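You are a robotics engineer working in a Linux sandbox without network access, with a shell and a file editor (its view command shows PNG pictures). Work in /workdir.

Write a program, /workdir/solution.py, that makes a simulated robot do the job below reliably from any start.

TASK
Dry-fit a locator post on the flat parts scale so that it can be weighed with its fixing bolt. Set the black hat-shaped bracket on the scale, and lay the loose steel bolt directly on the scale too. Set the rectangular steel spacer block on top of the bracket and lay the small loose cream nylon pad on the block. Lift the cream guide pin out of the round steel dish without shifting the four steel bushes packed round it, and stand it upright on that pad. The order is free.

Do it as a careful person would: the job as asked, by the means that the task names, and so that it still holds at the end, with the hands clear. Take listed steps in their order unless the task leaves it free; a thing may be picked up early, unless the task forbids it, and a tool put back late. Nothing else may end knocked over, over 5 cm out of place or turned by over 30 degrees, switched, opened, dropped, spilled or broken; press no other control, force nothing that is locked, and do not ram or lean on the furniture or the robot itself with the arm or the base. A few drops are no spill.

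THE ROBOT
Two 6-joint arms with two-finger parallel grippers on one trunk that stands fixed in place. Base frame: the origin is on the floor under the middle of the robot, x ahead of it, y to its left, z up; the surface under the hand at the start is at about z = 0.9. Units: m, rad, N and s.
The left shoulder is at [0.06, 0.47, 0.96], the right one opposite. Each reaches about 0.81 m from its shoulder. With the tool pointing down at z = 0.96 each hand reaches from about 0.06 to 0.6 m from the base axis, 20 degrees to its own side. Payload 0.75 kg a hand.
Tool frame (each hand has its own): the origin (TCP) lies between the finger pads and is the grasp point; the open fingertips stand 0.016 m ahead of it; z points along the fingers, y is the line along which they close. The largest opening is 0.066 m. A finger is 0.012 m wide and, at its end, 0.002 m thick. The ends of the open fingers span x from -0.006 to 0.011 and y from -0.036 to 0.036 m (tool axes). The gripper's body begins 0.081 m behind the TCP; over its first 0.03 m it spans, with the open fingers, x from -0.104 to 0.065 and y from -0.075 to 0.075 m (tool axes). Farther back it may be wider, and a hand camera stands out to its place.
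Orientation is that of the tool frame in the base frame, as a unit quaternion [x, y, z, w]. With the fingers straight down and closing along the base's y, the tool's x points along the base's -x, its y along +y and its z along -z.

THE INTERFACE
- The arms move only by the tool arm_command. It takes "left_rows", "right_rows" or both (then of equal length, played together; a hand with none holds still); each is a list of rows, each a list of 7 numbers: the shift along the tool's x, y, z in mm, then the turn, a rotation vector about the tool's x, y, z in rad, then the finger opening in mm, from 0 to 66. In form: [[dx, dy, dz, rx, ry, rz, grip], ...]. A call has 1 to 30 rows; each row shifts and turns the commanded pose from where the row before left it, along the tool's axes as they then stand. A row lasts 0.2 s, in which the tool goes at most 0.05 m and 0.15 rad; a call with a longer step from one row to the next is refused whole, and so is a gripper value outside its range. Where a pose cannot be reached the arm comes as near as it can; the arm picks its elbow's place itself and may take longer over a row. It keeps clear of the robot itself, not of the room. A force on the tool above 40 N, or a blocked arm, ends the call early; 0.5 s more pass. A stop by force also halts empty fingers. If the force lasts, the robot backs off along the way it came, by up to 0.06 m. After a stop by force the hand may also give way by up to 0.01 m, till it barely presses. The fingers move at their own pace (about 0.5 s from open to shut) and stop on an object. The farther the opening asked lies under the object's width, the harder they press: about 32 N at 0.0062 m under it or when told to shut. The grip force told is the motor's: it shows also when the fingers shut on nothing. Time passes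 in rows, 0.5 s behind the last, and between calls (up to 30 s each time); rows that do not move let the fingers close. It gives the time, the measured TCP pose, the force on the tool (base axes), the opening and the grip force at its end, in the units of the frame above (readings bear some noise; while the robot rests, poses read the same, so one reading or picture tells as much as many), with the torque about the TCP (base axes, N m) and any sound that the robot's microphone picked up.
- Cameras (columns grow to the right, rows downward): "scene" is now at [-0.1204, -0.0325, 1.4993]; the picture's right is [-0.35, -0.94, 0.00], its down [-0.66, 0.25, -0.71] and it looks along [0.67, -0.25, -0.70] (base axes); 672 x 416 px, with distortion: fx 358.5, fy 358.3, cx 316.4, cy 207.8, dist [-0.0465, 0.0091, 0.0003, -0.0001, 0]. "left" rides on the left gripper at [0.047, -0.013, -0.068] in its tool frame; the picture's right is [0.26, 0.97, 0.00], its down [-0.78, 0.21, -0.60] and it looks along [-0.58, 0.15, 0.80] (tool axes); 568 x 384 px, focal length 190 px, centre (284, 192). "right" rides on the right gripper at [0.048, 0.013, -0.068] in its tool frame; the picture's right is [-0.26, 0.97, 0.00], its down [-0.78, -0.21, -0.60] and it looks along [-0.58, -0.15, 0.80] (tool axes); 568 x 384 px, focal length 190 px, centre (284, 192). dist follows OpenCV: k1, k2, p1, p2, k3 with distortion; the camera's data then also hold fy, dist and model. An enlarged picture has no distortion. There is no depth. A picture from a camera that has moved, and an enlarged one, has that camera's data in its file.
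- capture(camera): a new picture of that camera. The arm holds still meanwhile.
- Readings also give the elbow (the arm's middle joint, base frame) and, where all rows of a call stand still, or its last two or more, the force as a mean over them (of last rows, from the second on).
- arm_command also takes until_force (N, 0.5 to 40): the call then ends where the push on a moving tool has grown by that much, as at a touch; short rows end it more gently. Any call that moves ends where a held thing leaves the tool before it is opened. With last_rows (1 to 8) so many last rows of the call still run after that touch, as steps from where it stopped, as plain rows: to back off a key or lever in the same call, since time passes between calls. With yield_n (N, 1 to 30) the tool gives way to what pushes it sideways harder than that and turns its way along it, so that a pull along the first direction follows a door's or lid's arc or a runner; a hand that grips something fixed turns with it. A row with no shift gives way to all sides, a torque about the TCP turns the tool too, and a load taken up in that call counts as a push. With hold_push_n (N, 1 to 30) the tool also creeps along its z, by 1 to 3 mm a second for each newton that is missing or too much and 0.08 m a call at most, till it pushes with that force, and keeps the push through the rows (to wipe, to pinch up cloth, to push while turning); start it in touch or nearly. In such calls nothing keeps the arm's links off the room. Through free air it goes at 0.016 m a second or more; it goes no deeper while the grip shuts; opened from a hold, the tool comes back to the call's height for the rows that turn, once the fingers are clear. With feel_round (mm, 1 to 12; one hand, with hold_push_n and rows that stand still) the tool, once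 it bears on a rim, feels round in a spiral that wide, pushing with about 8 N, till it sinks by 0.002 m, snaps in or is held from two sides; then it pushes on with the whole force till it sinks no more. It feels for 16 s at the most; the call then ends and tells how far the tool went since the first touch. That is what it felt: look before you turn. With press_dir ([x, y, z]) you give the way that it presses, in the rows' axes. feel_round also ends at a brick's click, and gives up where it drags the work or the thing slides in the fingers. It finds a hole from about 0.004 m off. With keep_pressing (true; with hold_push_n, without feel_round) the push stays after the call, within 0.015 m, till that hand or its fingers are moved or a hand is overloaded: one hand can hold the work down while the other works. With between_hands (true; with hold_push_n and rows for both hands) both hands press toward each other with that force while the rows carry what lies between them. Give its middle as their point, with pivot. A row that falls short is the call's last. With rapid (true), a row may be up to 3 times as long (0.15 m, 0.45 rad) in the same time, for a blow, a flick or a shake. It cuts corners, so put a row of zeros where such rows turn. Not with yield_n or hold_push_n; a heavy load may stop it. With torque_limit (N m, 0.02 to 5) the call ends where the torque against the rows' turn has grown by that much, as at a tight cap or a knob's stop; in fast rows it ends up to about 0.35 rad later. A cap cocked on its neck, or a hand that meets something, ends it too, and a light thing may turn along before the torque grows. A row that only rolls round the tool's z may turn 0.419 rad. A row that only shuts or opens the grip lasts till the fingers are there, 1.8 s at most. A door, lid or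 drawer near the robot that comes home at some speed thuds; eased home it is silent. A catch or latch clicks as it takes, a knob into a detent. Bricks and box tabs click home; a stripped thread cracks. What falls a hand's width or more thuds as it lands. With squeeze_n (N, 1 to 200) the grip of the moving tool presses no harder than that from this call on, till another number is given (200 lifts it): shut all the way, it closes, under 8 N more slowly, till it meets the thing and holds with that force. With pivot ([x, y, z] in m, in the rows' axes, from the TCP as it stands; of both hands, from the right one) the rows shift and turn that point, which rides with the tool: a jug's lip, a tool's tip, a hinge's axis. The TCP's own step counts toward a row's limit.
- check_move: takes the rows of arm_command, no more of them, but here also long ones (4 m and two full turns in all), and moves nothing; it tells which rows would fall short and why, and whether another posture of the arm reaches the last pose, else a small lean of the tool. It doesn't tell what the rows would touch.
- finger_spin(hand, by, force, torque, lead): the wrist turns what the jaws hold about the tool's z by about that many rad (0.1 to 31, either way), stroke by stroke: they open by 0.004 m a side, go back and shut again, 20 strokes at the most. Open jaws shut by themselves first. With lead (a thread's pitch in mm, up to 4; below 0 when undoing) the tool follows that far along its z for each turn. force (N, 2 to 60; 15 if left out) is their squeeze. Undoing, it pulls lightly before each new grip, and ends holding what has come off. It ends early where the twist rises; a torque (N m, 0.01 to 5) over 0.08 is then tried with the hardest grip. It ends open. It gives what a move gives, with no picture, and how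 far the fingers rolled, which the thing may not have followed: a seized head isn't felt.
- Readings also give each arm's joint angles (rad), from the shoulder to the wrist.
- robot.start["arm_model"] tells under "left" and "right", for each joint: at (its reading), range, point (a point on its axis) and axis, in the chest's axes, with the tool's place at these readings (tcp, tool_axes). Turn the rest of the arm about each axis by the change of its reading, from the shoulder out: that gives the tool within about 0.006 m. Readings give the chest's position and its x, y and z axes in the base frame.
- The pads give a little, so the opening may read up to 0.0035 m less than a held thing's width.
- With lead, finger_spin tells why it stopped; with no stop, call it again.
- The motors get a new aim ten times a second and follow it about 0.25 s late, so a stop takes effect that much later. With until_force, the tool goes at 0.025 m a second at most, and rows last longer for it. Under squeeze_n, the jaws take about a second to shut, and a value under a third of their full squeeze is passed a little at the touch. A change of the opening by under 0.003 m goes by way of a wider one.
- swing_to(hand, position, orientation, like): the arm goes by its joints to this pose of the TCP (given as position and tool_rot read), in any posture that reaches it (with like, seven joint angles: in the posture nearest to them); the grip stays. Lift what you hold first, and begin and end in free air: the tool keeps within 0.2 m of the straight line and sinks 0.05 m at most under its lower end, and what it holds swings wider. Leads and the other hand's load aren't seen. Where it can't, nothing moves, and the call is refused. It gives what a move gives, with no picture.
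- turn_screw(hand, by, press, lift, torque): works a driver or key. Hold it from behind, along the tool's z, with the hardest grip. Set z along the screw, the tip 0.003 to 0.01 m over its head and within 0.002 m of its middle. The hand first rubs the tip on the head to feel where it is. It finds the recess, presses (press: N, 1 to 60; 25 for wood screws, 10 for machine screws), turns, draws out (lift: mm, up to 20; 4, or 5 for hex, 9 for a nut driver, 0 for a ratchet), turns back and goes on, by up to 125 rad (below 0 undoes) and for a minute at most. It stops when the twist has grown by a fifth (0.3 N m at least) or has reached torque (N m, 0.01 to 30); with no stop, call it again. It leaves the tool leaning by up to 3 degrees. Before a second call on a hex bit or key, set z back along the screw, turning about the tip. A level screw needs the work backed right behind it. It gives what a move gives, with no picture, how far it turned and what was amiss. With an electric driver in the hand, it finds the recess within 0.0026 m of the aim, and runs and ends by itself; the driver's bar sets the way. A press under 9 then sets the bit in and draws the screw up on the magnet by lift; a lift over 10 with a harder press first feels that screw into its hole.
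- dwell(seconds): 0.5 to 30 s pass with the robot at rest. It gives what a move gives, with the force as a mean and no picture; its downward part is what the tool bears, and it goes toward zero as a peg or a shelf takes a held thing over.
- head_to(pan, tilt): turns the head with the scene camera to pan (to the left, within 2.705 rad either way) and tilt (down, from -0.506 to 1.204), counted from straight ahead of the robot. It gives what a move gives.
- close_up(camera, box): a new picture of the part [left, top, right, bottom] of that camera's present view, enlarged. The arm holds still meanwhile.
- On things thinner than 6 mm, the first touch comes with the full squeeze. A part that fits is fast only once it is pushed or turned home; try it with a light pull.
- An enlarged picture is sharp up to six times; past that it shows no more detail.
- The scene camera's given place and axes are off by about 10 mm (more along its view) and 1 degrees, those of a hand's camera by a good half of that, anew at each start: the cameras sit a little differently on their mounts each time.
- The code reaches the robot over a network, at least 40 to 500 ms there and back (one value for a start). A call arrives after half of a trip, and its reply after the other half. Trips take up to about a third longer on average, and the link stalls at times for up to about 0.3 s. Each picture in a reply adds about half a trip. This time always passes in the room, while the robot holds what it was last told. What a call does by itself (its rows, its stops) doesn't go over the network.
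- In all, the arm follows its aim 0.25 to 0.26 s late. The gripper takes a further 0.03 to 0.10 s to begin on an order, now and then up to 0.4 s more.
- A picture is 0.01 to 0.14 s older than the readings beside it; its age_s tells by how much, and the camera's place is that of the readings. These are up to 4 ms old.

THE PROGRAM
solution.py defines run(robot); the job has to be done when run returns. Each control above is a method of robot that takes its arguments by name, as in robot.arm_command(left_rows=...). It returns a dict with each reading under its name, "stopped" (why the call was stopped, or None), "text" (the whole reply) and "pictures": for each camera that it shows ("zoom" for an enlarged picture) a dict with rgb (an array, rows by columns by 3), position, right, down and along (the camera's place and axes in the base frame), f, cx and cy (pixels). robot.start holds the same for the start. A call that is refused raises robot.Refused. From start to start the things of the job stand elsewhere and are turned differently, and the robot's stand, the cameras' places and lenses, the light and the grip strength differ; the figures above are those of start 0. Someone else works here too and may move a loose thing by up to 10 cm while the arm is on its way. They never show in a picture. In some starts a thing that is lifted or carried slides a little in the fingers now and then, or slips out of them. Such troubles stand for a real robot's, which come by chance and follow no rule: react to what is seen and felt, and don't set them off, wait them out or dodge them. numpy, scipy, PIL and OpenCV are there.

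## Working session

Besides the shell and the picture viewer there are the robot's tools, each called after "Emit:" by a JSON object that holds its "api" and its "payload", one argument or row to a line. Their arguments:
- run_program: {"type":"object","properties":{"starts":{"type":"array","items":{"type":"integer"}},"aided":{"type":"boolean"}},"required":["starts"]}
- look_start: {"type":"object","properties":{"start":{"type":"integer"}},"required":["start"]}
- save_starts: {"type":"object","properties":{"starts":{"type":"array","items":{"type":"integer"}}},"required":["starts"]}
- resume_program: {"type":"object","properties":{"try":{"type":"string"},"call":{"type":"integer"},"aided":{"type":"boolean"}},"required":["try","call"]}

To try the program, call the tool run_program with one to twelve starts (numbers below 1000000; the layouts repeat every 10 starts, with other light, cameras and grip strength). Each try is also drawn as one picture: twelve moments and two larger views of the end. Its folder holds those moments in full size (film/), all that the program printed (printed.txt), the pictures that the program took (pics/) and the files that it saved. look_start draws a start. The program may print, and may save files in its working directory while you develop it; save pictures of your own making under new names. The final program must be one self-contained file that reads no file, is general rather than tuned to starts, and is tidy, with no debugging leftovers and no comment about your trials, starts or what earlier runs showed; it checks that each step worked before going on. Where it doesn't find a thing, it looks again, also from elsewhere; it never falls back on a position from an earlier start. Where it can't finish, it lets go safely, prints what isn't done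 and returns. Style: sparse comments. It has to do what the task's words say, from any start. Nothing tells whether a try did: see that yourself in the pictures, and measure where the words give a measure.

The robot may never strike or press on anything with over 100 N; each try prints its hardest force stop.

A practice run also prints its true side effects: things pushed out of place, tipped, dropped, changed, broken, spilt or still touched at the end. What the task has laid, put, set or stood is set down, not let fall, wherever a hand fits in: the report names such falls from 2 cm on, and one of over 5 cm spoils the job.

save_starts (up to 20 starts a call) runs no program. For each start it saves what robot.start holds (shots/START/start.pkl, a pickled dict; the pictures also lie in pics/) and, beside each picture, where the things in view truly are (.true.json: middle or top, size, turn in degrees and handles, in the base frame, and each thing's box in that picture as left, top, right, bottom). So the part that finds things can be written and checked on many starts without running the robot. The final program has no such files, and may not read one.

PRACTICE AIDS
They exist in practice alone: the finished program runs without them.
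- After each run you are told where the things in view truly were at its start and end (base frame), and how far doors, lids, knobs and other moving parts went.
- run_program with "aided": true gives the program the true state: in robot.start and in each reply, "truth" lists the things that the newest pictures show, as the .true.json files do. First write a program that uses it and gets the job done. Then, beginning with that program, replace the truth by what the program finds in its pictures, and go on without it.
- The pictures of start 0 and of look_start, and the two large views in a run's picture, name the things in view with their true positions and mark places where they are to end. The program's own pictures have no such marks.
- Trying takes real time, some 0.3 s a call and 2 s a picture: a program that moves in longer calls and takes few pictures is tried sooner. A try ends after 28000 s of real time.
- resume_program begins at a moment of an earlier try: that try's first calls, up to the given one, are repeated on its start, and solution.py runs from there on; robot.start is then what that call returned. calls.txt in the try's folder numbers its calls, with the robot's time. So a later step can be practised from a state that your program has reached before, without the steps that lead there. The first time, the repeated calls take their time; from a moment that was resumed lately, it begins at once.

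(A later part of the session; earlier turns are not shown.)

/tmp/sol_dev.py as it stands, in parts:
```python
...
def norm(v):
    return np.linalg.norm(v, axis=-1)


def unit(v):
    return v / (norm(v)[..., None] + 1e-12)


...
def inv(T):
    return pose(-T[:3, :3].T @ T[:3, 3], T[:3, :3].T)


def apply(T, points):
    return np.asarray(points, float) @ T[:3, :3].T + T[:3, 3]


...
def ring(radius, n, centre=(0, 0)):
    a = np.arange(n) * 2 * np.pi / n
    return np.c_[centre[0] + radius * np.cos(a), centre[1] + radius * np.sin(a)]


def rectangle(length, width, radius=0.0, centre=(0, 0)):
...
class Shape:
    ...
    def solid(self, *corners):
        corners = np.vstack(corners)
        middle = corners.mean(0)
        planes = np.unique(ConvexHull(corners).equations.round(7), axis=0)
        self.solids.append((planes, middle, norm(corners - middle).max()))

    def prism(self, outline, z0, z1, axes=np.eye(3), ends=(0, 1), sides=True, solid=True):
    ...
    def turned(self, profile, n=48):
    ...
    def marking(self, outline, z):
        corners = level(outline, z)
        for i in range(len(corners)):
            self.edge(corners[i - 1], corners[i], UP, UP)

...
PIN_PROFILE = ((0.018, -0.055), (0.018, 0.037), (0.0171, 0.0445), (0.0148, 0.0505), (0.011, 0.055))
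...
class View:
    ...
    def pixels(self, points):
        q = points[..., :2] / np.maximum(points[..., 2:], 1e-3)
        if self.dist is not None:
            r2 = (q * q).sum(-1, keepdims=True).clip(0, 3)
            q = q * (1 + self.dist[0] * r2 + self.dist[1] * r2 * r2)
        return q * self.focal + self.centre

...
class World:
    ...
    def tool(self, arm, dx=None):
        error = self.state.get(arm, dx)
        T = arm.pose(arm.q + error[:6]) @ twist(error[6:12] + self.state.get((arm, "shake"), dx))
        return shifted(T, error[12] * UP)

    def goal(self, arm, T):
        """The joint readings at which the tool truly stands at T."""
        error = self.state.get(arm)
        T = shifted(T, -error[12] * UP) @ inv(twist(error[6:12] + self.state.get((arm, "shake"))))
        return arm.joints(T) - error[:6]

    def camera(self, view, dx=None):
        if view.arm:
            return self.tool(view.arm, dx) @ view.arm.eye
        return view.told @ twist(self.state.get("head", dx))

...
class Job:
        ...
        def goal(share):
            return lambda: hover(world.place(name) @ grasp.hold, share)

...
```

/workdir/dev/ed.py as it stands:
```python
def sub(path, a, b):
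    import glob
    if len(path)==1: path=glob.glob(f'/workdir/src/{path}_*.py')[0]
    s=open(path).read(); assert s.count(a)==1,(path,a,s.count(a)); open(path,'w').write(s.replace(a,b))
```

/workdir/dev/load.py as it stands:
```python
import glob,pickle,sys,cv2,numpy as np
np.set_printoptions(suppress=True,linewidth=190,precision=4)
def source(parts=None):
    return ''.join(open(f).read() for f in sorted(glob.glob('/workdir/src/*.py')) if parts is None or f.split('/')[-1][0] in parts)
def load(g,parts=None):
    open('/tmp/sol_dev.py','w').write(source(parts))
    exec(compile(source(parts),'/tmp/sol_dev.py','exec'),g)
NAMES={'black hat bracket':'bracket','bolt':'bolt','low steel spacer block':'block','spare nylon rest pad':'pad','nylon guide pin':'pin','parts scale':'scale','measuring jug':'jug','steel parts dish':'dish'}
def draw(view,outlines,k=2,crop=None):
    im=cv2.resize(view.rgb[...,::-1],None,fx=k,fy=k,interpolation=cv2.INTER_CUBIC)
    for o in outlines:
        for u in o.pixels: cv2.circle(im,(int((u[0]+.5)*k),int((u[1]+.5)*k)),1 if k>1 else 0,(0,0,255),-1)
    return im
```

```bash
cd /workdir && cat src/f_search.py src/g_plan.py
```

```text
# ---------------------------------------------------------------- finding things

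PARTS = ("bracket", "bolt", "block", "pad", "pin")
QUARTER = np.pi / 2
# The ways a thing can rest, the usual one first, each with the turn after which it looks the same.
RESTS = dict(scale=[(rot(), 2 * np.pi)], dish=[(rot(), QUARTER)], post=[(rot(), 0)],
             bracket=[(rot(), np.pi), (rot(x=np.pi), np.pi), (rot(x=QUARTER), 2 * np.pi)],
             block=[(rot(), np.pi), (rot(x=QUARTER), np.pi), (rot(y=QUARTER), np.pi)],
             pad=[(rot(), np.pi), (rot(x=QUARTER), np.pi), (rot(y=QUARTER), np.pi)],
             bolt=[(rot(), 2 * np.pi)],
             pin=[(rot(), 0), (rot(y=QUARTER), 2 * np.pi)])
TILES = ((0.5, -0.18), (0.49, 0.14), (0.49, -0.45))
WIDE, CLOSE = 0.42, 0.15


class Search:
    """Finds things in the pictures and enters them into the world."""

    def __init__(self, world):
        self.world = world

    def complete(self, names):
        """Seek the things, and the obstacles that are not yet known, from where the head stands."""
        world = self.world
        tiles = [world.head_view((x, y, BENCH), WIDE) for x, y in TILES]
        for view in tiles:
            world.observe(view)
        for name in ["post"] * ("post" not in world) + names:
            self.find(name, tiles)
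        if "jug" not in world and "scale" in world:
            for view in tiles:
                world.observe(view)
            self.jug(tiles[2])

    def vacant(self, floor, support=None):
        """Tells for points whether a thing could lie there on that level."""
        world = self.world

        def aside(name, points):
            return SHAPES[name].distance(apply(inv(world.place(name)), points) * (1, 1, 0))

        def test(points):
            free = ((points[:, :2] > WORKSPACE[0]) & (points[:, :2] < WORKSPACE[1])).all(1)
            for name in world.loose():
                if name != "jug" and world.top(name) > floor + 0.005 > world.bottom(name):
                    free &= aside(name, points) > 0.003
            return free & (aside(support, points) < 0.02) if support else free

        return test

    def hits(self, name, views, rests, supports):
        world, shape, found = self.world, SHAPES[name], []
        step = min(0.17, 0.009 / norm(shape.half))
        for view, support, (R, period) in itertools.product(views, supports, rests):
            floor = world.top(support) if support else BENCH
            turns = [rot(z=a) @ R for a in np.arange(0, period + 1e-6, step)]
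            wanted = self.vacant(floor, support)
            found += [(*hit, view) for hit in sweep(view, world.camera(view), shape, turns, floor, wanted)]
        return [(view, T) for _, T, view in sorted(found, key=lambda hit: -hit[0])]

    def guesses(self, name, views):
        """Views, poses at which they may show the thing and how loosely, the likeliest first."""
        world, flat = self.world, lying_flat(0.005, 0.1)
        if name == "pin" and "dish" in world:
            T = shifted(world.place("dish"), (PIN_SEAT + SHAPES["pin"].half[2] - SHAPES["dish"].half[2]) * UP)
            view = max(views, key=lambda view: unit(apply(inv(world.camera(view)), T[:3, 3]))[2])
            yield view, T, (0.002, 0.002, 0.0005, 0.003, 0.003, 0)
        for some in (views[:1], views[1:]):
            for view, T in self.hits(name, some, RESTS[name][:1], [None])[:3]:
                yield view, T, flat
        if name in PARTS:
            supports = [None] + [other for other in world.loose() if other not in ("post", "jug", "bolt", "pin")]
            hits = self.hits(name, views, RESTS[name], supports)[:6]
            for sigma, (view, T) in itertools.product((flat, anyhow(0.008, 0.25)), hits):
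                yield view, T, sigma

    def find(self, name, views):
        world = self.world
        before, best = world.state, (SURE, None)
        for view, T, sigma in self.guesses(name, views):
            world.state = before.copy()
            world.suppose(name, view, T, sigma)
            # A thing that is free to tilt fits stray edges more easily.
            agreement = self.confirm(name, view) - 0.3 * sigma[3]
            if agreement > best[0]:
                best = (agreement, world.state)
            world.state = before
            world.forget(name)
            if agreement > CLEAR:
                break
        if best[1]:
            world.state, world.holders[name] = best[1], None

    def confirm(self, name, view):
        world = self.world
        if not world.observe(view, [name], 0.35)[name] >= 0.35:
            return 0.0
        if view.arm is None and norm(SHAPES[name].half) < 0.1:
            view = world.head_view(world.place(name)[:3, 3], CLOSE)
        world.loosen(name, lying_flat(0.001, 0.02))
        return world.observe(view, [name])[name]

    def verify(self, name):
        """Forget the thing unless the head sees it at or near its place."""
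        world = self.world
        view = world.head_view(world.place(name)[:3, 3], max(CLOSE, 2 * norm(SHAPES[name].half)))
        if world.track(view, [name])[name] < SEEN:
            world.forget(name)

    def jug(self, view):
        world = self.world

        def wanted(points):
            return norm(points[:, :2] - world.place("scale")[:2, 3]) > 0.25

        score, T = tinted_spot(view, world.camera(view), SHAPES["jug"], wanted)
        if score > 0.009:
            world.suppose("jug", view, T, np.zeros(6))


# ---------------------------------------------------------------- planning

SUPPORT = dict(bracket="scale", bolt="scale", block="bracket", pad="block", pin="pad")
PITCHES = np.radians([-40, -25, -12, 0, 12, 22, 32, 40, 46, 51, 58, 65])
SKEWS = (0, -0.1, 0.1, -0.22, 0.22, -0.35, 0.35, -0.47, 0.47)
Grasp = collections.namedtuple("Grasp", "hold width opening cost")


def hover(T, share=1.0):
    """T drawn back along the fingers and raised."""
    away = np.array(T)
    away[..., :3, 3] += share * (0.046 * UP - 0.035 * T[..., :3, 2])
    return away


def crowding(gap):
    return np.inf if gap < 0.0005 else 2.5 * (max(0.018 - gap, 0) / 0.015) ** 2 + 8000 * max(0.003 - gap, 0)


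def fingers_cloud(opening):
    return np.vstack([cloud + (0, side * opening / 2, 0) for cloud, side in zip(FINGER_CLOUDS, SIDES)])


def grips(name, T):
    """Ways to pinch a thing that lies at T: (closing line, point, its depth in the fingers, width, cost)."""
    R, size = T[:3, :3], 2 * SHAPES[name].half
    if name in ("pin", "bolt"):
        axis, width, depth = (R[:, 2], 0.036, 0.006) if name == "pin" else (R[:, 0], 0.0096, 0.012)
        if abs(axis[2]) > 0.8:
            return [(R @ level(ring(1, 24), 0)[i], T[:3, 3] + 0.014 * UP, depth, width, 0) for i in range(12)]
        point = apply(T, (0, 0, 0.004) if name == "pin" else (-0.006, 0, -0.0015))
        return [(unit(np.cross(axis, UP)), point, depth, width, 0)]
    if name == "bracket" and R[2, 2] > 0.8:
        return [(R[:, 1], apply(T, (0, 0, 0.0075)), 0.008, size[1], 0),
                (R[:, 0], apply(T, (0, 0, 0.0055)), 0.0095, 0.0485, 3)]
    return [(R[:, i], T[:3, 3] + max(SHAPES[name].depth(R) - 0.009, 0) * UP, 0.01, size[i], 2 * (size[i] > 0.055))
            for i in range(3) if abs(R[2, i]) < 0.5 and size[i] < 0.061]


class Planner:
    """Chooses how to grip a thing, where to put it and which way to go."""

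    def __init__(self, world):
        self.world = world
        self.random = np.random.default_rng(0)

    def gap(self, arm, T, opening, target=None, floor=None):
        """The least room round the arm at T. The fingers may touch the target and come near the floor."""
        world = self.world
        fingers = apply(T, fingers_cloud(opening))
        if floor is None and world.held(arm):
            name = world.held(arm)
            fingers = np.r_[fingers, apply(T @ world.state.get(name), SHAPES[name].cloud())]
        body = np.r_[apply(T, PALM_CLOUD), apply(arm.forearm(arm.joints(T)), FOREARM_CLOUD)]
        both = np.r_[body, fingers]
        gaps = [(both if floor is None else body)[:, 2].min() - BENCH]
        for name in world.loose():
            near = name == target or floor is not None and world.top(name) < floor + 0.003
            gaps.append(SHAPES[name].distance(apply(inv(world.place(name)), body if near else both)).min())
        return min(gaps)

    def room(self, arm, T, opening, name, floor):
        return crowding(min(self.gap(arm, hover(T, share), opening, name, floor) for share in (0, 0.3, 0.6, 1)))

    def grasps(self, arm, name, doubt):
        """The best ways for the arm to grip the thing; doubt stirs the costs, so that a retry goes another way."""
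        world, found = self.world, []
        T, floor = world.place(name), world.bottom(name)
        tips = fingers_cloud(0.0)
        # At the end of its reach the hand may have to take a slab askew, or near its edge.
        skews = SKEWS if name in SLABS else (0,)
        for (line, point, depth, width, cost), skew in itertools.product(grips(name, T), skews):
            chord = width / np.cos(skew) + 0.016 * abs(np.tan(skew))
            if chord > 0.0625:
                continue
            leeway = SHAPES[name].half[:2].sum() - width / 2 * (1 + abs(np.tan(skew))) - 0.009
            backs = (0, leeway / 2, leeway) if name == "pad" and abs(T[2, 2]) > 0.9 else (0,)
            for side, back, pitch in itertools.product(SIDES, backs, PITCHES):
                y = rot(z=skew) @ line * side
                z = unit(y[2] * y - UP)
                R = np.c_[np.cross(y, z), y, z]
                ahead = rot(z=-skew) @ R[:, 0] * -np.sign(pitch)
                R = R @ rot(y=-pitch)
                grasp = pose(point - back * ahead - depth * R[:, 2], R)
                lowest = apply(grasp, tips)[:, 2].min()
                grasp[2, 3] += max(floor + (0.0025 if width > 0.02 else 0.0015) - lowest, 0)
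                total = cost + 0.6 * (pitch - 0.3) ** 2 + 8 * abs(skew) + 110 * back + 400 * max(chord - 0.06, 0)
                found.append((grasp, width, min(chord + 2 * SPARE, WIDEST), total))
        if not found:
            return []
        poses = np.array([grasp[0] for grasp in found])
        costs = np.array([grasp[3] for grasp in found]) + np.maximum(arm.strain(poses), arm.strain(hover(poses)))
        costs += doubt * self.random.random(len(costs))
        chosen = []
        for i in np.argsort(costs)[:np.isfinite(costs).sum()][:600]:
            grasp, width, opening, _ = found[i]
            cost = costs[i] + self.room(arm, grasp, opening, name, floor)
            if np.isfinite(cost):
                chosen.append(Grasp(inv(T) @ grasp, width, opening, cost))
            if sum(other.cost < costs[i] + 2 for other in chosen) >= 50:
                break
        return sorted(chosen, key=lambda grasp: grasp.cost)[:50]

    def seat(self, support):
        """A level frame on top of the support, or on the bench if there is none."""
        if support is None:
            return pose(BENCH * UP)
        T = self.world.place(support)
        middle = apply(T, (*PAN_MIDDLE, 0)) if support == "scale" else T[:3, 3]
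        if support == "pad":
            middle = (middle + 2 * self.world.place("block")[:3, 3]) / 3
        return pose((*middle[:2], self.world.top(support)), rot(z=heading(T[:, 0])))

    def in_place(self, name):
        support = SUPPORT[name]
        T = inv(self.seat(support)) @ self.world.place(name)
        if abs(T[2, 3] - SHAPES[name].half[2]) > 0.004 or abs(T[2, 2]) < 0.97 and name != "bolt":
            return False
        if support == "scale":
            return (abs(apply(T, SHAPES[name].cloud())[:, :2]) < PAN_HALF + 0.003).all()
        return norm(T[:2, 3]) < 0.01

    def spots(self, name, support):
        """Where the thing may end, in the frame of its seat, and what speaks against each place."""
        world, shape, seat = self.world, SHAPES[name], self.seat(support)
        flips = (rot(), rot(x=np.pi)) if name in SLABS else (rot(),)
        middles = lattice((-0.05, 0.05), (-0.06, 0.06), (0, 0), 0.01) if support == "scale" else np.zeros((1, 3))
        footprint = lattice(*np.c_[-shape.half, shape.half][:2], (0, 0), 0.012)
        neighbours = [other for other in world.loose() if other != name and world.bottom(other) > seat[2, 3] - 0.005]
        for middle, turn, flip in itertools.product(middles, range(24), flips):
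            spot = pose(middle + shape.half * UP, rot(z=turn * np.pi / 12) @ flip)
            cost = 0.0 if turn % 6 == 0 or name == "pin" else 0.3 if support == "scale" else 2.0
            if support == "scale":
                points = apply(spot, footprint)
                margins = np.r_[PAN_HALF - points[:, :2].max(0), PAN_HALF + points[:, :2].min(0)]
                if margins.min() < 0.006:
                    continue
                cost += (max(0.016 - margins.min(), 0) / 0.01) ** 2
                for other in neighbours:
                    cost += crowding(SHAPES[other].distance(apply(inv(world.place(other)) @ seat, points)).min() / 2)
                if name == "bracket":
                    # Leave room for the bolt, and stay within reach of the arm that will bring the pin.
                    far = norm(apply(seat, middle)[:2] - world.arms[1].shoulder[:2])
                    cost += (max(0.062 - margins.max(), 0) / 0.008) ** 2 + (max(far - 0.65, 0) / 0.04) ** 2
                    cost += 8 * norm(middle)
            yield spot, cost

    def spare_spots(self, name):
        """Free places on the bench where the thing can wait."""
        world, shape = self.world, SHAPES[name]
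        others = [other for other in world.loose() if other != name]
        for middle in lattice((0.35, 0.55), (-0.44, 0.36), (BENCH, BENCH), 0.04):
            gap = min(SHAPES[other].distance(apply(inv(world.place(other)), [middle + 0.01 * UP]))[0] for other in others)
            cost = crowding((gap - norm(shape.half[:2])) / 2) + 10 * norm(middle - world.place(name)[:3, 3])
            for (unusual, (R, _)), turn in itertools.product(enumerate(RESTS[name]), range(12)):
                yield pose((*middle[:2], shape.depth(R)), rot(z=turn * np.pi / 6) @ R), cost + 3 * unusual

    def placing(self, arm, name, support, grasps):
        """The cheapest grasp and spot together: (cost, grasp, spot), or None."""
        spots = self.spots(name, support) if support else self.spare_spots(name)
        spots = sorted((spot for spot in spots if np.isfinite(spot[1])), key=lambda spot: spot[1])[:2000]
        if not grasps or not spots:
            return None
        seat, (spots, costs) = self.seat(support), map(np.array, zip(*spots))
        tools = (seat @ spots)[:, None] @ np.array([grasp.hold for grasp in grasps])
        costs = costs[:, None] + [grasp.cost for grasp in grasps]
        costs += np.maximum(arm.strain(tools), arm.strain(hover(tools, 0.7)))
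        costs[tools[..., 2, 2] > -0.3] = np.inf
        best = (np.inf, None, None)
        for index in np.argsort(costs, None)[:400]:
            i, j = np.unravel_index(index, costs.shape)
            if costs[i, j] >= best[0]:
                break
            cost = costs[i, j] + self.room(arm, tools[i, j], grasps[j].opening, name, seat[2, 3])
            if cost < best[0]:
                best = (cost, grasps[j], spots[i])
        return best if np.isfinite(best[0]) else None

    def transfer(self, name, support, doubt):
        """The arm and the grasp that serve best to bring the thing onto the support."""
        plans = [(self.placing(arm, name, support, self.grasps(arm, name, doubt)), arm) for arm in self.world.arms]
        plans = [(plan[0], arm, plan[1]) for plan, arm in plans if plan]
        if not plans:
            raise Trouble(f"no grip brings the {name} to its place")
        return min(plans, key=lambda plan: plan[0])[1:]

    def raised(self, arm, T, z):
        T = shifted(T, max(z - T[2, 3], 0) * UP)
        wrist = arm.wrist(T)
        over = norm(wrist[:2]) - np.sqrt(max((LONGEST - 0.002) ** 2 - wrist[2] ** 2, 0.01))
        return shifted(T, -max(over, 0) * unit(wrist * (1, 1, 0)))

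    def climb(self, arm, T, z):
        """Joint angles that lead straight up from T, as nearly as their ranges allow."""
        path = np.array([T] + straight(T, self.raised(arm, T, z)))
        return np.unwrap(arm.joints(path), axis=0).clip(*JOINT_RANGE)

    def route(self, arm, goal):
        """Tool poses that lead up, across and down to the goal, as low as is safe, and the room at each."""
        start, best = self.world.tool(arm), (np.inf,)
        ends = [(T[:3, 3], self.gap(arm, T, arm.opening) - 0.002) for T in (start, goal)]
        for rise in (0, 0.015, 0.03, 0.05, 0.08, 0.12, 0.16, 0.2):
            z = max(start[2, 3], goal[2, 3]) + rise
            up, down = self.climb(arm, start, z), self.climb(arm, goal, z)[::-1]
            count = int(abs(down[0] - up[-1]) @ (20, 16, 12, 4, 8, 3)) + 2
            path = [arm.pose(q) for q in (*up[1:-1], *np.linspace(up[-1], down[0], count), *down[1:])]
            gaps = np.array([self.gap(arm, T, arm.opening) for T in path])
            wanted = [min(0.016, *(gap + 0.3 * norm(T[:2, 3] - at[:2]) for at, gap in ends)) for T in path]
            lack = (wanted - gaps).max()
            if lack < best[0] - 0.001:
                best = (lack, path, gaps)
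            if lack <= 0:
                break
        if best[0] > 0.013:
            raise Trouble(f"the {arm.side} hand finds no clear way")
        return best[1:]


def straight(start, end, step=0.012):
    move = np.r_[end[:3, 3] - start[:3, 3], rotvec(end[:3, :3] @ start[:3, :3].T)]
    count = int(max(norm(move[:3]) / step, norm(move[3:]) / 0.1)) + 1
    return [nudged(start, move * (i + 1) / count) for i in range(count)]
```

```bash
cd /workdir && cat src/h_job.py dev/hooks.py dev/replay.py
```

```text
# ---------------------------------------------------------------- the job

# Paces in metres a row.
FAST, CARRY, NEAR, SLOW = 0.035, 0.02, 0.008, 0.004
PARKED = dict(right=(0.21, -0.5, 1.2), left=(0.25, 0.44, 1.2))
HEAD_POSES = ((-0.22, 0.76), (-0.55, 0.85), (0.2, 0.85))
# Hand poses that overlook a point: turn, pitch, distance short of it and height.
OVERLOOKS = ((0, 0.35, 0.17, 1.1), (-0.5, 0.1, 0.14, 1.09), (0.4, 0.5, 0.12, 1.1), (0, 0.1, 0.2, 1.13), (0, 0.6, 0.1, 1.13))
THINGS = ("scale", "dish", "pin", "bracket", "pad", "block", "bolt")
ROUNDS, TRIES = 12, 8


class Job:
    def __init__(self, robot):
        self.world = World(robot)
        self.search = Search(self.world)
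        self.planner = Planner(self.world)
        self.parked, self.placed = set(), set()
        self.tries = collections.Counter()

    # ------------------------------------------------ moving and looking

    def follow(self, arm, path, paces, free=True):
        self.parked.discard(arm)
        arm.drive([self.world.goal(arm, T) for T in path], paces * np.ones(len(path)), free)
        if self.world.held(arm) and not arm.gripping():
            raise Trouble(f"the {self.world.held(arm)} has slipped out of the fingers")

    def travel(self, arm, goal):
        path, gaps = self.planner.route(arm, goal)
        paces = (0.6 * minimum_filter1d(gaps, 3)).clip(0.006, CARRY if self.world.held(arm) else FAST)
        self.follow(arm, path, paces)

    def glide(self, arm, goal, pace=SLOW, free=True):
        self.follow(arm, straight(self.world.tool(arm), goal), pace, free)

    def park(self, arm):
        if arm not in self.parked:
            goal = pose(PARKED[arm.side], tool_axes(0, 0.2))
            if arm.aim is None:
                arm.swing(goal)
            else:
                self.travel(arm, goal)
            self.parked.add(arm)

    def make_way(self, arm):
        for other in self.world.arms:
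            if other is not arm:
                self.park(other)

    def look(self, arm, *needed):
        """Take a picture from the hand; the needed things must be where they were thought to be."""
        world = self.world
        before = [world.state.get(name) for name in needed]
        agreement = world.track(world.hand_view(arm), needed)
        for name in needed:
            if agreement[name] < SEEN:
                raise Trouble(f"the {name} is not where it was")
        for name, T in zip(needed, before):
            change = untwist(inv(T) @ world.state.get(name))
            if norm(change[:3]) > 0.006 or norm(change[3:]) > 0.1:
                raise Shifted(f"the {name} has shifted")

    def overlook(self, arm, point, turn, pitch, short, height):
        yaw = heading(point - arm.shoulder)
        T = pose(point - rot(z=yaw)[:, 0] * short, tool_axes(yaw + turn * np.sign(yaw), pitch))
        self.travel(arm, self.planner.raised(arm, T, height))
        return self.world.hand_view(arm)

    def calibrate(self, arm):
        """Before an arm's first work, learn where its camera and its hand truly are."""
        world = self.world
        for overlook in OVERLOOKS:
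            if arm.sightings < 2:
                view = self.overlook(arm, world.place("scale")[:3, 3], *overlook)
                if arm.eye is not arm.told_eye or world.fit_eye(view):
                    arm.sightings += world.observe(view)["scale"] > 0.6
        if arm.sightings < 2:
            raise Trouble(f"the {arm.side} hand's camera does not make out the scale")

    def missing(self):
        return [name for name in THINGS if name not in self.world]

    def survey(self):
        """Check where the things are, and seek those that are missing: with the head, then with the hands."""
        world, search = self.world, self.search
        world.turn_head(*HEAD_POSES[0])
        for name in (*PARTS[::-1], "dish", "scale"):
            if name in world and not any(SUPPORT[other] == name and self.done(other) for other in PARTS):
                search.verify(name)
        for head_pose in HEAD_POSES:
            if self.missing():
                world.turn_head(*head_pose)
                search.complete(self.missing())
        for x, y in TILES:
            if set(self.missing()) & set(PARTS) and "scale" in world:
                arm = min(world.arms, key=lambda arm: abs(arm.shoulder[1] - y))
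                self.make_way(arm)
                self.calibrate(arm)
                view = self.overlook(arm, np.array([x, y, BENCH]), *OVERLOOKS[3])
                world.observe(view)
                for name in self.missing():
                    search.find(name, [view])
        self.make_way(None)

    # ------------------------------------------------ picking and putting

    def approach(self, arm, goal, name, tolerance, pace=SLOW):
        """Go to goal(), look at the thing, and correct till the tool is within the tolerance across the fingers."""
        world = self.world
        self.glide(arm, goal(), pace)
        self.look(arm, name)
        for _ in range(5):
            if world.tool(arm)[2, 3] - goal()[2, 3] > 0.007:
                raise Trouble(f"something holds the {arm.side} hand up")
            error = untwist(inv(goal()) @ world.tool(arm))
            if abs(error[1]) < tolerance and norm(error[:3]) < 0.0025 and norm(error[3:]) < 0.025:
                return
            self.glide(arm, goal())
        if norm(goal()[:3, 3] - world.tool(arm)[:3, 3]) > 0.005:
            raise Trouble(f"the {arm.side} hand does not settle at its goal")

    def pick(self, name, support):
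        world = self.world
        arm, grasp = self.planner.transfer(name, support, 2 * max(self.tries[name] - 2, 0))
        self.make_way(arm)
        self.calibrate(arm)

        def goal(share):
            return lambda: hover(world.place(name) @ grasp.hold, share)

        self.travel(arm, goal(1)())
        arm.fingers(grasp.opening)
        self.look(arm, name)
        self.approach(arm, goal(0.3), name, min((grasp.opening - grasp.width) / 8, 0.002), NEAR)
        self.approach(arm, goal(0), name, 0.0007 if name == "pin" else 0.002)
        self.placed.discard(name)
        if name == "pin":
            arm.fingers(0.0, 4)
        arm.fingers(0.0)
        if not grasp.width - 0.005 < arm.opening < grasp.opening - 0.003:
            raise Trouble(f"the fingers missed the {name}")
        world.take(arm, name)
        self.glide(arm, self.planner.raised(arm, world.tool(arm), world.tool(arm)[2, 3] + 0.04))
        self.look(arm, name)

    def put(self, name, support):
        """Set the held thing on the support, or on a free part of the bench if there is none."""
        world, planner, arm = self.world, self.planner, self.world.holders[name]
        opening = min(arm.opening + 2 * SPARE, WIDEST)
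        plan = planner.placing(arm, name, support, [Grasp(inv(world.state.get(name)), arm.opening, opening, 0)])
        if plan is None:
            raise Trouble(f"the {name} cannot be brought to its place as it is held")

        def rest():
            return planner.seat(support) @ plan[2]

        def goal(height):
            return lambda: shifted(rest() @ inv(world.state.get(name)), height * UP)

        def height():
            return world.bottom(name) - planner.seat(support)[2, 3]

        self.travel(arm, goal(0.022)())
        self.look(arm, name, *([support] if support else []))
        self.approach(arm, goal(0.007), name, 0.002)
        for push in (0.001, 0.002, 0.003):
            if height() > 0.0008:
                self.glide(arm, shifted(world.tool(arm), -(height() + push) * UP), free=False)
        self.look(arm, name)
        if height() > 0.006:
            raise Trouble(f"the {name} does not come down")
        world.set_down(name, rest(), lying_flat(0.001, 0.02))
        if support:
            self.placed.add(name)
        arm.fingers(opening)
        self.glide(arm, hover(world.tool(arm), 0.7), NEAR)
        self.look(arm, name)

    # ------------------------------------------------ the order of work

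    def done(self, name):
        if name not in self.world.loose():
            return False
        return name == "scale" or name in self.placed and self.done(SUPPORT[name]) and self.planner.in_place(name)

    def pending(self):
        return [name for name in PARTS if name in self.world and not self.done(name) and self.done(SUPPORT[name])
                and self.tries[name] < TRIES]

    def burden(self, name):
        """The topmost part that lies on the thing, or the thing itself."""
        world = self.world
        for other in set(PARTS) & set(world.loose()) - {name}:
            on_top = world.bottom(other) > max(world.top(name) - 0.005, world.bottom(name) + 0.005)
            if on_top and norm(world.place(other)[:2, 3] - world.place(name)[:2, 3]) < 0.025:
                return self.burden(other)
        return name

    def bring(self, name):
        world = self.world
        self.tries[name] += 1
        first = self.burden(name)
        support = SUPPORT[name] if first == name else None
        for arm in world.arms:
            if world.held(arm) != first:
                self.free(arm)
        try:
            if world.holders[first] is None:
                self.pick(first, support)
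            self.put(first, support)
        except Shifted as shift:
            print(shift)

    def free(self, arm):
        """Leave the arm empty and ready to move, whatever it was stopped in."""
        world, name = self.world, self.world.held(arm)
        if name is None and arm.grip == 0:
            arm.fingers(arm.opening + 2 * SPARE)
        if arm.aim is None:
            arm.back_off()
        if name:
            arm.fingers(0.0)
            try:
                if arm.gripping():
                    return self.put(name, None)
            except Trouble as trouble:
                print(trouble)
                if arm.gripping():
                    arm.let_go()
            world.forget(name)

    def clear(self):
        for arm in self.world.arms:
            if arm not in self.parked:
                self.free(arm)
        self.make_way(None)

    def work(self):
        with contextlib.suppress(Trouble):
            self.make_way(None)
        for _ in range(ROUNDS):
            try:
                self.clear()
                self.survey()
                if not self.pending():
                    return
                while self.pending():
                    self.bring(self.pending()[0])
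            except Trouble as trouble:
                print(trouble)
        with contextlib.suppress(Trouble):
            self.clear()


def run(robot):
    job = Job(robot)
    job.work()
    for name in PARTS:
        if not job.done(name):
            print(f"not done: the {name} is not on the {SUPPORT[name]}")


# ======== DEV HOOKS (not part of the final program)
import pickle as _pk, time as _time, traceback as _tb, os as _os, sys as _sys
np.set_printoptions(suppress=True, linewidth=200, precision=1)
_NAMES={'black hat bracket':'bracket','bolt':'bolt','low steel spacer block':'block','spare nylon rest pad':'pad','nylon guide pin':'pin','parts scale':'scale'}
class _Log:
    def __init__(s, robot):
        s._r=robot; s.start=robot.start; s.Refused=robot.Refused; s.log=[('start',{},robot.start)]; s.truth={}; s.last=robot.start
    def __getattr__(s, name):
        def f(**k):
            t0=_time.time()
            try: r=getattr(s._r,name)(**k); _G['rt'][name]=_G['rt'].get(name,0)+_time.time()-t0
            except s.Refused as e:
                s.log.append((name,k,str(e))); raise
            rr=dict(r)
            rr['pictures']={c:dict(p,rgb=cv2.imencode('.png',p['rgb'],[cv2.IMWRITE_PNG_COMPRESSION,1])[1]) for c,p in r.get('pictures',{}).items()}
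            s.log.append((name,k,rr))
            if 'left_position' in r: s.last=r
            for t in r.get('truth',[]) or []:
                if t['name'] in _NAMES: s.truth[_NAMES[t['name']]]=(t,len(s.log))
            return r
        return f
_G={'rt':{},'n':0,'draw':False,'out':[]}
def _say(*a):
    _G['out'].append(f"[{len(_G['log'].log)-1}] "+' '.join(str(x) for x in a))
    if _G.get('echo'): _sys.stdout.write(_G['out'][-1]+'\n')
_fit0=Fit.__init__
def _fit(self,*a,**k):
    _fit0(self,*a,**k); _G['fit']=self
Fit.__init__=_fit
def _dump(view):
    if not _G['draw']: return
    im=view.rgb[...,::-1].copy()
    im=cv2.resize(im,None,fx=2,fy=2,interpolation=cv2.INTER_CUBIC)
    for o in _G['fit'].outlines:
        for u in o.pixels: cv2.circle(im,(int((u[0]+.5)*2),int((u[1]+.5)*2)),1,(0,0,255),-1)
    cv2.imwrite(f"{_G['draw']}/{len(_G['log'].log)-1:03d}.jpg",im)
_obs=World.observe
def _observe(self,view,*a,**k):
    pre={n:self.place(n) for n in self.holders}; pt=self.tool(view.arm) if view.arm else None
    r=_obs(self,view,*a,**k); s=''
    for n,v in list(r.items()):
        if v!=v: continue
        s+=f' {n} {v:.2f}'
        t=_G['log'].truth.get(n)
        if t and t[1]==len(_G['log'].log) and n in self.holders and n!='scale': s+=str(1000*(self.place(n)[:3,3]-t[0]['centre']))
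        if self.holders.get(n) is not None:
            d=inv(pt)@pre[n]; e=self.state.get(n); s+=f' inhand{1000*(e[:3,3]-d[:3,3])}{np.degrees(rotvec(e[:3,:3]@d[:3,:3].T))}'
    if view.arm: T=self.tool(view.arm); s+=f' | tool moved {1000*(T[:3,3]-pt[:3,3])}{np.degrees(rotvec(T[:3,:3]@pt[:3,:3].T))}'
    _say('see',view.arm.side if view.arm else 'head',s)
    if r: _dump(view)
    return r
World.observe=_observe
_fe=World.fit_eye
def _fit_eye(self,view):
    r=_fe(self,view); _say('eye',r,_G['fit'].agreement*100,_G['fit'].shift*1000); _dump(view); return r
World.fit_eye=_fit_eye
_dr=Arm.drive
def _drive(self,path,pace,free=True):
    q0=self.q; b0=self.bias.copy()
    try: _dr(self,path,pace,free)
    finally:
        d=self.pose(self.q)[:3,3]-self.pose(path[-1])[:3,3]
        _say('drive',self.side,f'{1000*norm(self.pose(q0)[:3,3]-self.pose(path[-1])[:3,3]):.0f}mm miss',1000*d,'q',1000*(self.q-path[-1]),'F',np.array(_G['log'].last[self.side+'_ft_force']))
        if self.aim is not None: _G.setdefault('lag',[]).append((self.side,q0,np.array(path),self.aim,self.q,pace,free,b0,self.load))
Arm.drive=_drive
_fi=Arm.fingers
def _fingers(self,*a,**k):
    try: _fi(self,*a,**k)
    finally: _say('fingers',a,self.opening,_G['log'].last[self.side+'_finger_force'])
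Arm.fingers=_fingers
_pl=Planner.placing
def _placing(self,arm,name,support,grasps):
    r=_pl(self,arm,name,support,grasps)
    if r:
        T=self.world.place(name)@r[1].hold; S=self.seat(support)@r[2]@r[1].hold
        f=lambda T:f"{1000*T[:3,3]} pitch {np.degrees(np.arctan2(-T[2,0],-T[2,2])):.0f} yaw {np.degrees(heading(T[:,1])-np.pi/2):.0f}"
        _say('plan',name,arm.side,f'cost {r[0]:.1f} ({r[1].cost:.1f}) w {r[1].width}',f(T),'->',f(S))
    return r
Planner.placing=_placing
_tr=Trouble.__init__
def _trouble(self,*a):
    _tr(self,*a); _say('TROUBLE',*a)
Trouble.__init__=_trouble
_run=run
def run(robot):
    log=_G['log']=_Log(robot); t0=_time.time()
    try: _run(log)
    except Exception: print(_tb.format_exc()[-1500:])
    finally:
        if not _G.get('replay'):
            _pk.dump(log.log,open('log.pkl','wb')); _pk.dump(_G.get('lag',[]),open('lag.pkl','wb')); open('trace.txt','w').write('\n'.join(_G['out'])+'\n')
        print('calls',len(log.log),'real',round(_time.time()-t0),{k:round(v) for k,v in _G['rt'].items() if v>5},[l for l in _G['out'] if 'TROUBLE' in l])
"""python3 dev/replay.py RUN_DIR [upto] : replays logged replies through the present source; draws fits into /tmp/fit"""
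import sys,pickle,cv2,os,glob,shutil
sys.path.insert(0,'/workdir/dev')
from load import source
class End(BaseException): pass
class Replay:
    class Refused(Exception): pass
    def __init__(s,log,upto): s.log=log; s.start=log[0][2]; s.i=0; s.upto=upto
    def __getattr__(s,name):
        def f(**k):
            s.i+=1
            if s.i>=min(len(s.log),s.upto+1): raise End
            n,kk,r=s.log[s.i]
            if n!=name: print('DIVERGED',s.i,n,name); raise End
            if isinstance(r,str): raise s.Refused(r)
            return dict(r,pictures={c:dict(p,rgb=cv2.imdecode(p['rgb'],1)) for c,p in r['pictures'].items()})
        return f
def replay(d,upto=9999,echo=True):
    g={}; src=source()+open('/workdir/dev/hooks.py').read(); open('/tmp/sol_dev.py','w').write(src); exec(compile(src,'/tmp/sol_dev.py','exec'),g)
    shutil.rmtree('/tmp/fit',ignore_errors=True); os.makedirs('/tmp/fit')
    g['_G'].update(replay=True,draw='/tmp/fit',echo=echo)
    J=g['Job'].__init__
    def init(s,r): g['job']=s; J(s,r)
    g['Job'].__init__=init
    try: g['run'](Replay(pickle.load(open(d+'/log.pkl','rb')),upto))
    except End: pass
    return g
if __name__=='__main__': replay(sys.argv[1],int(sys.argv[2]) if len(sys.argv)>2 else 9999)
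```

```bash
cd /workdir && python3 dev/replay.py runs/011_start1 12; ls /tmp/fit; cat dev/mont.py; ls runs/011_start1 runs/011_start1/pics | head -50
```

```text
[7] see head 
[7] see head 
[7] see head 
[7] see head  post 0.77
[8] see head  post 0.83
[8] see head  scale 0.94
[8] see head  scale 0.94
[8] see head  dish 0.22
[8] see head  dish 0.13
[8] see head  dish 0.26
[8] see head  dish 0.74
[8] see head  dish 0.75
[8] see head 
[8] see head 
[8] see head 
[8] see head  pin 0.52[ 171.9 -468.7  -14. ]
[9] see head  pin 0.52[ 173.5 -469.5  -14. ]
[9] see head  pin 0.86[ 284.2 -503.8  -14. ]
[10] see head  pin 0.78[ 282.3 -503.9  -14. ]
[10] see head  bracket 0.88[ 0.6 10.1 -0. ]
[11] see head  bracket 0.91[ 2.   9.1 -0. ]
[11] see head  pad 0.86[ 0.6  8.8 -0. ]
[12] see head  pad 0.97[ 1.2  8.5 -0. ]
[12] see head  block 0.70[ 2.3  8.2 -0. ]
calls 13 real 19 {} []
007.jpg
008.jpg
009.jpg
010.jpg
011.jpg
012.jpg
import sys,cv2,numpy as np
def mont(ims,cols,out,w=None):
    ims=[cv2.imread(i) if isinstance(i,str) else i for i in ims]
    if w: ims=[cv2.resize(i,(w,int(i.shape[0]*w/i.shape[1])),interpolation=cv2.INTER_AREA if w<i.shape[1] else cv2.INTER_CUBIC) for i in ims]
    H=max(i.shape[0] for i in ims);W=max(i.shape[1] for i in ims)
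    rows=(len(ims)+cols-1)//cols
    o=np.zeros((H*rows,W*cols,3),np.uint8)
    for k,i in enumerate(ims):
        if i.ndim==2:i=cv2.cvtColor(i,cv2.COLOR_GRAY2BGR)
        o[k//cols*H:k//cols*H+i.shape[0],k%cols*W:k%cols*W+i.shape[1]]=i
    cv2.imwrite(out,o)
if __name__=='__main__':
    mont(sys.argv[3:],int(sys.argv[2]),sys.argv[1])
runs/011_start1:
calls.txt
film
film.png
lag.pkl
log.pkl
pics
printed.txt
solution.py
trace.txt

runs/011_start1/pics:
000_left.json
000_left.png
000_right.json
000_right.png
000_scene.json
000_scene.png
005_scene.json
005_scene.png
006_zoom.json
006_zoom.png
007_zoom.json
007_zoom.png
008_zoom.json
008_zoom.png
009_zoom.json
009_zoom.png
010_zoom.json
010_zoom.png
012_zoom.json
012_zoom.png
013_zoom.json
013_zoom.png
015_zoom.json
015_zoom.png
016_zoom.json
016_zoom.png
017_zoom.json
017_zoom.png
021_right.json
021_right.png
024_right.json
024_right.png
028_right.json
028_right.png
031_right.json
031_right.png
033_right.json
033_right.png
```

```bash
cd /workdir && python3 dev/mont.py view/m1.png 2 runs/011_start1/pics/005_scene.png runs/011_start1/pics/006_zoom.png runs/011_start1/pics/007_zoom.png runs/011_start1/pics/008_zoom.png && head -20 runs/011_start1/calls.txt && python3 -c "
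import cv2;print(cv2.imread('view/m1.png').shape)"
```

```text
1 2.2 s swing_to
2 4.3 s swing_to
3 5.6 s head_to
4 5.9 s capture
5 6.3 s close_up
6 6.8 s close_up
7 7.3 s close_up
8 10.2 s close_up
9 21.0 s close_up
10 23.5 s close_up
11 26.8 s close_up
12 29.1 s close_up
13 31.1 s close_up
14 34.6 s close_up
15 45.9 s arm_command
16 46.1 s capture
17 52.6 s arm_command
18 52.9 s capture
19 60.0 s arm_command
20 61.2 s arm_command
(832, 1344, 3)
```

View /workdir/view/m1.png

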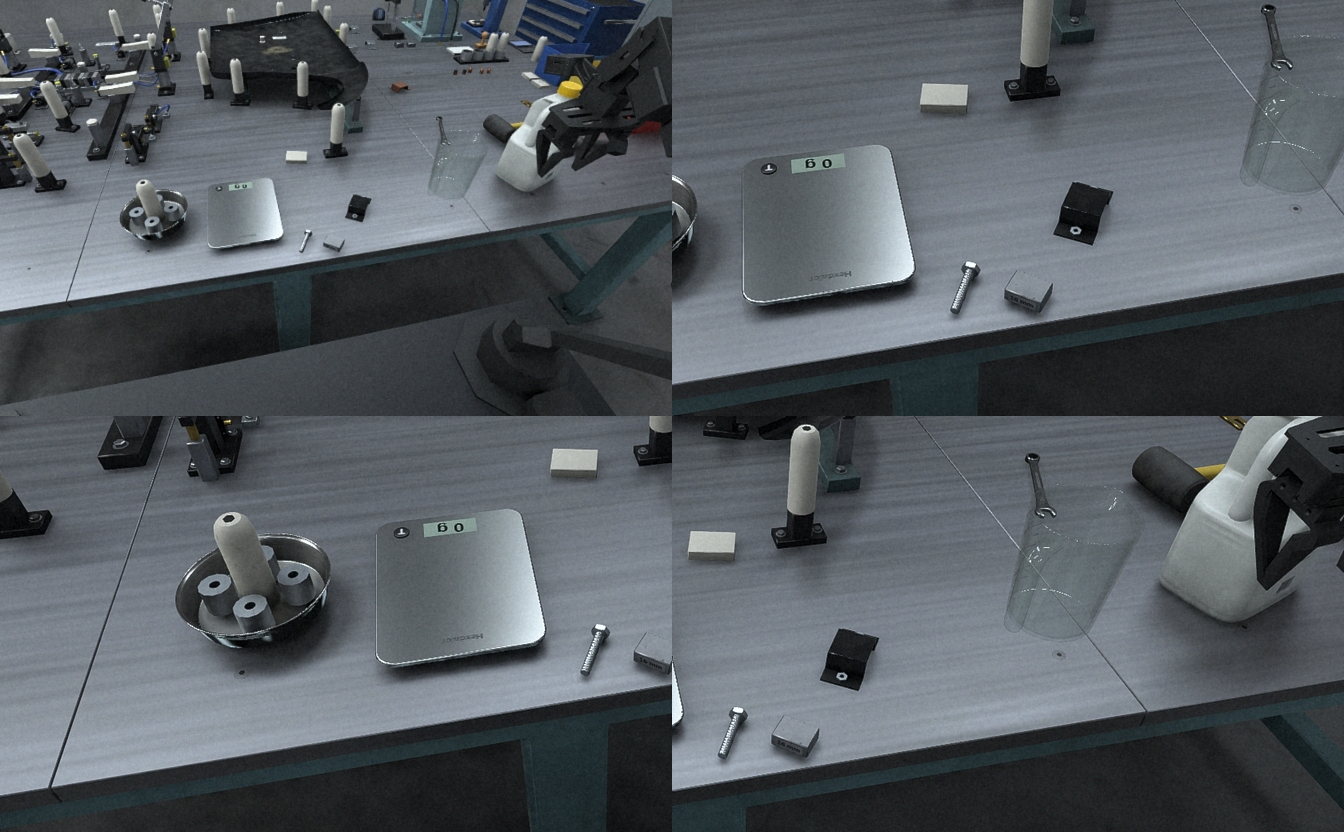

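```bash
cd /workdir && for i in 006 007 008; do python3 -c "
import json;d=json.load(open('runs/011_start1/pics/${i}_zoom.json'));print({k:d[k] for k in d if k!='rgb'})"; done; grep -n "pin" runs/011_start2/trace.txt | head -5;  grep -n "pin" runs/011_start3/trace.txt | head -5; sed -n 1,25p runs/011_start6/trace.txt
```

```text
{'position': [-0.1158, -0.0203, 1.5007], 'right': [-0.2181, -0.9759, 0.0], 'down': [-0.6728, 0.1504, -0.7244], 'along': [0.707, -0.158, -0.6894], 'f': 789.0, 'cx': 317.1, 'cy': 212.1, 'age_s': 0.028}
{'position': [-0.1158, -0.0203, 1.5007], 'right': [-0.2181, -0.9759, 0.0], 'down': [-0.6728, 0.1504, -0.7244], 'along': [0.707, -0.158, -0.6894], 'f': 777.6, 'cx': 618.6, 'cy': 159.4, 'age_s': 0.041}
{'position': [-0.1158, -0.0203, 1.5007], 'right': [-0.2181, -0.9759, 0.0], 'down': [-0.6728, 0.1504, -0.7244], 'along': [0.707, -0.158, -0.6894], 'f': 779.1, 'cx': 84.4, 'cy': 242.2, 'age_s': 0.018}
10:[8] see head  pin 0.86[-5.4 -5.   0. ]
11:[9] see head  pin 0.93[-5.  -5.3  0.1]
20:[13] see head  post 0.87 scale 0.86 dish 0.89 pin 0.86[-5.2 -6.   0.1] bracket 0.83[-4. -6. -0.] pad 0.71[-4.4 -5.8 -0. ] block 0.71[-4.3 -5.6 -0. ] bolt 0.70[-4.2 -6.4 -0.5]
21:[13] see head  scale 0.88 dish 0.89 pin 0.89[-5.4 -6.3  0.1]
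26:[15] see right  post 0.72 scale 0.85 dish 0.70 pin 0.66[-6.   7.8  0.1] pad 0.84[-2.5  8.7 -0. ] block 0.85[-2.9  8.1 -0. ] bolt 0.76[-2.6  6.9 -0.4] | tool moved [-12.4   6.8   3.8][3.6 2.3 2.2]
20:[13] see head  pin 0.86[-7.   7.1  0.1]
21:[14] see head  pin 0.83[-6.8  7.   0.1]
30:[18] see head  post 0.80 scale 0.99 dish 0.85 pin 0.84[-6.9  6.4  0.1] bracket 0.84[0.4 5.9 0. ] pad 0.91[-1.1  7.2 -0. ] block 0.65[-2.   5.5  0. ] bolt 0.75[-0.2  2.  -0.5]
31:[18] see head  post 0.73 scale 0.99 dish 0.85 pin 0.84[-7.   6.3  0.1] pad 0.87[-1.1  7.1 -0. ]
51:[35] see right  scale 0.90 dish 0.85 pin 0.92[-5.1  7.5  0.2] bracket 0.96[-2.9  6.6 -0.1] inhand[-0.1 -0.1  0.2][-0.1  0.6  0.1] | tool moved [ 0.5 -1.2 -0.5][-0.1  0.1 -0. ]
[7] see head 
[7] see head 
[7] see head 
[7] see head  post 0.87
[8] see head  post 0.79
[8] see head  scale 0.96
[8] see head  scale 0.98
[8] see head  dish 0.73
[8] see head  dish 0.74
[8] see head  pin 0.92[-12.   17.2   0.1]
[9] see head  pin 0.90[-11.8  16.8   0.1]
[9] see head  bracket 0.84[-6.8 15.5  0. ]
[10] see head  bracket 0.87[-6.4 15.3  0. ]
[10] see head  pad 0.84[-7.8 17.5  0. ]
[11] see head  pad 0.93[-8.4 17.6  0. ]
[11] see head  block 0.81[-9.2 12.9 -0. ]
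[12] see head  block 0.80[-9.7 12.8 -0. ]
[12] see head  bolt 0.61[-10.8  15.4  -0.5]
[13] see head  bolt 0.58[-10.6  14.6  -0.5]
[13] see head  bolt 0.61[267.7  26.   -0.5]
[14] see head  bolt 0.47[267.8  26.3  -0.5]
[14] see head  bolt 0.44[280.  157.7  -0.5]
[15] see head  bolt 0.60[282.2 157.1  -0.4]
[15] see head  bolt 0.73[-8.4 13.4 -0.5]
[16] see head  bolt 0.82[-7.9 12.9 -0.5]
```

```bash
cd /workdir && cat dev/ed.py && python3 - <<'E'
import sys; sys.path.insert(0,'dev')
from ed import sub
sub('a','''    shape.prism(ring(0.018, 32), -0.03, 0.062, ends=(0,))
    shape.prism(ring(0.018, 32), -0.068, -0.03, ends=())
    shape.prism(rectangle(0.03, 0.07), -0.08, -0.068)
    shape.marking(ring(0.011, 24), 0.08)
    shape.marking(ring(0.005, 12), 0.08)
''','''    shape.turned(np.add(PIN_PROFILE, (0, 0.025)), 36)
    shape.prism(ring(0.018, 32), -0.068, -0.03, ends=())
    shape.prism(rectangle(0.03, 0.07), -0.08, -0.068)
    shape.marking(ring(0.005, 12), 0.08)
''')
sub('a','''        self.solid(*(rim[::3] for rim in rims))
        self.round = True
''','''        self.solid(*(rim[::3] for rim in rims))
''')
sub('a','''    shape.marking(ring(0.005, 12), 0.055)
''','''    shape.marking(ring(0.005, 12), 0.055)
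    shape.round = True
''')
sub('b','''    def ground(self, camera, u, z):''','''    def off_centre(self, point):
        return norm(self.pixels(point) / (self.width, self.height) - 0.5)

    def ground(self, camera, u, z):''')
sub('f','''            view = max(views, key=lambda view: unit(apply(inv(world.camera(view)), T[:3, 3]))[2])
''','''            view = min(views, key=lambda view: view.off_centre(apply(inv(world.camera(view)), T[:3, 3])))
''')
sub('h','''        for _ in range(5):
            if world.tool(arm)[2, 3] - goal()[2, 3] > 0.007:
''','''        for corrections in range(5):
            if corrections and world.tool(arm)[2, 3] - goal()[2, 3] > 0.007:
''')
E
python3 dev/replay.py runs/011_start1 10; ls dev; cat dev/t11.py | head -60
```

```text
def sub(path, a, b):
    import glob
    if len(path)==1: path=glob.glob(f'/workdir/src/{path}_*.py')[0]
    s=open(path).read(); assert s.count(a)==1,(path,a,s.count(a)); open(path,'w').write(s.replace(a,b))
[7] see head 
[7] see head 
[7] see head 
[7] see head  post 0.82
[8] see head  post 0.84
[8] see head  scale 0.94
[8] see head  scale 0.95
[8] see head  dish 0.24
[8] see head  dish 0.24
[8] see head  dish 0.14
[8] see head  dish 0.74
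[8] see head  dish 0.74
[8] see head  pin 0.91[4.2 8.7 0.1]
[9] see head 
[9] see head 
[9] see head 
[9] see head  pin 0.51[ 173.  -469.4  -14. ]
[10] see head  pin 0.52[ 174.5 -469.9  -14. ]
[10] see head 
[10] see head 
[10] see head  pin 0.35[  40.  -724.7  -14. ]
[10] see head  pin 0.65[-35.1  -5.6  30.1]
calls 11 real 21 {} []
build.sh
e1.py
e2.py
e3.py
e4.py
e5.py
e6.py
ed.py
fing.pkl
fingers.py
hooks.py
kin.pkl
lib0.py
load.py
loc.pkl
mont.py
replay.py
shape.pkl
shapes0.py
t1.py
t10.py
t11.py
t12.py
t13.py
t14.py
t15.py
t16.py
t17.py
t2.py
t3.py
t4.py
t5.py
t6.py
t7.py
t8.py
t9.py
v0.py
import sys,time,json; sys.path.insert(0,'dev')
from load import *
load(globals())
class R: pass
def scene(s):
    r=R(); r.start=pickle.load(open(f'shots/{s}/start.pkl','rb')); w=World(r)
    tr=json.load(open(glob.glob(f'shots/{s}/pics/*scene*.true.json')[0])); tr=tr if isinstance(tr,list) else tr['things']
    tr={NAMES[t['name']]:t for t in tr if t['name'] in NAMES}
    def put(n,x,y,z,a): w.state.put(n,pose((x,y,z+SHAPES[n].half[2]),rot(z=a)),np.zeros(6)); w.holders[n]=None
    for n in ('scale','bracket','pad','block','bolt'):
        t=tr[n]; put(n,*t['centre'][:2],.9,np.radians(t['yaw']-90*(n=='scale')))
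    x,y=tr['scale']['centre'][:2]; put('dish',x+.01,y+.2,.9,0); put('pin',x+.01,y+.2,.914,0)
    x,y=tr['jug']['centre'][:2]; put('jug',x+.011,y-.016,.9,0); put('post',x+.216,y+.246,.9,0)
    return w
f=lambda T:f"{(1000*T[:3,3]).round()} p{np.degrees(np.arctan2(-T[2,0],-T[2,2])):.0f} y{np.degrees(heading(T[:,1])-np.pi/2):.0f}"
if __name__=='__main__':
  for s in eval(sys.argv[1]):
    w=scene(s); P=Planner(w)
    for n in PARTS:
        t0=time.time()
        try: arm,g=P.transfer(n,SUPPORT[n],0)
        except Trouble as e: print(s,e); break
        c,g,spot=P.placing(arm,n,SUPPORT[n],[g]); T=w.place(n)@g.hold; S=P.seat(SUPPORT[n])@spot
        print(s,n,arm.side,f'{c:.1f} ({g.cost:.1f}) w{g.width}',f(T),f'gap {1000*P.gap(arm,T,g.opening,n,w.bottom(n)):.0f} span {norm(arm.wrist(T)):.3f} ->',f(S@g.hold),f'{norm(arm.wrist(S@g.hold)):.3f}',(spot[:2,3]*1000).round(),f'{time.time()-t0:.1f}s')
        w.state.values[n]=S
```

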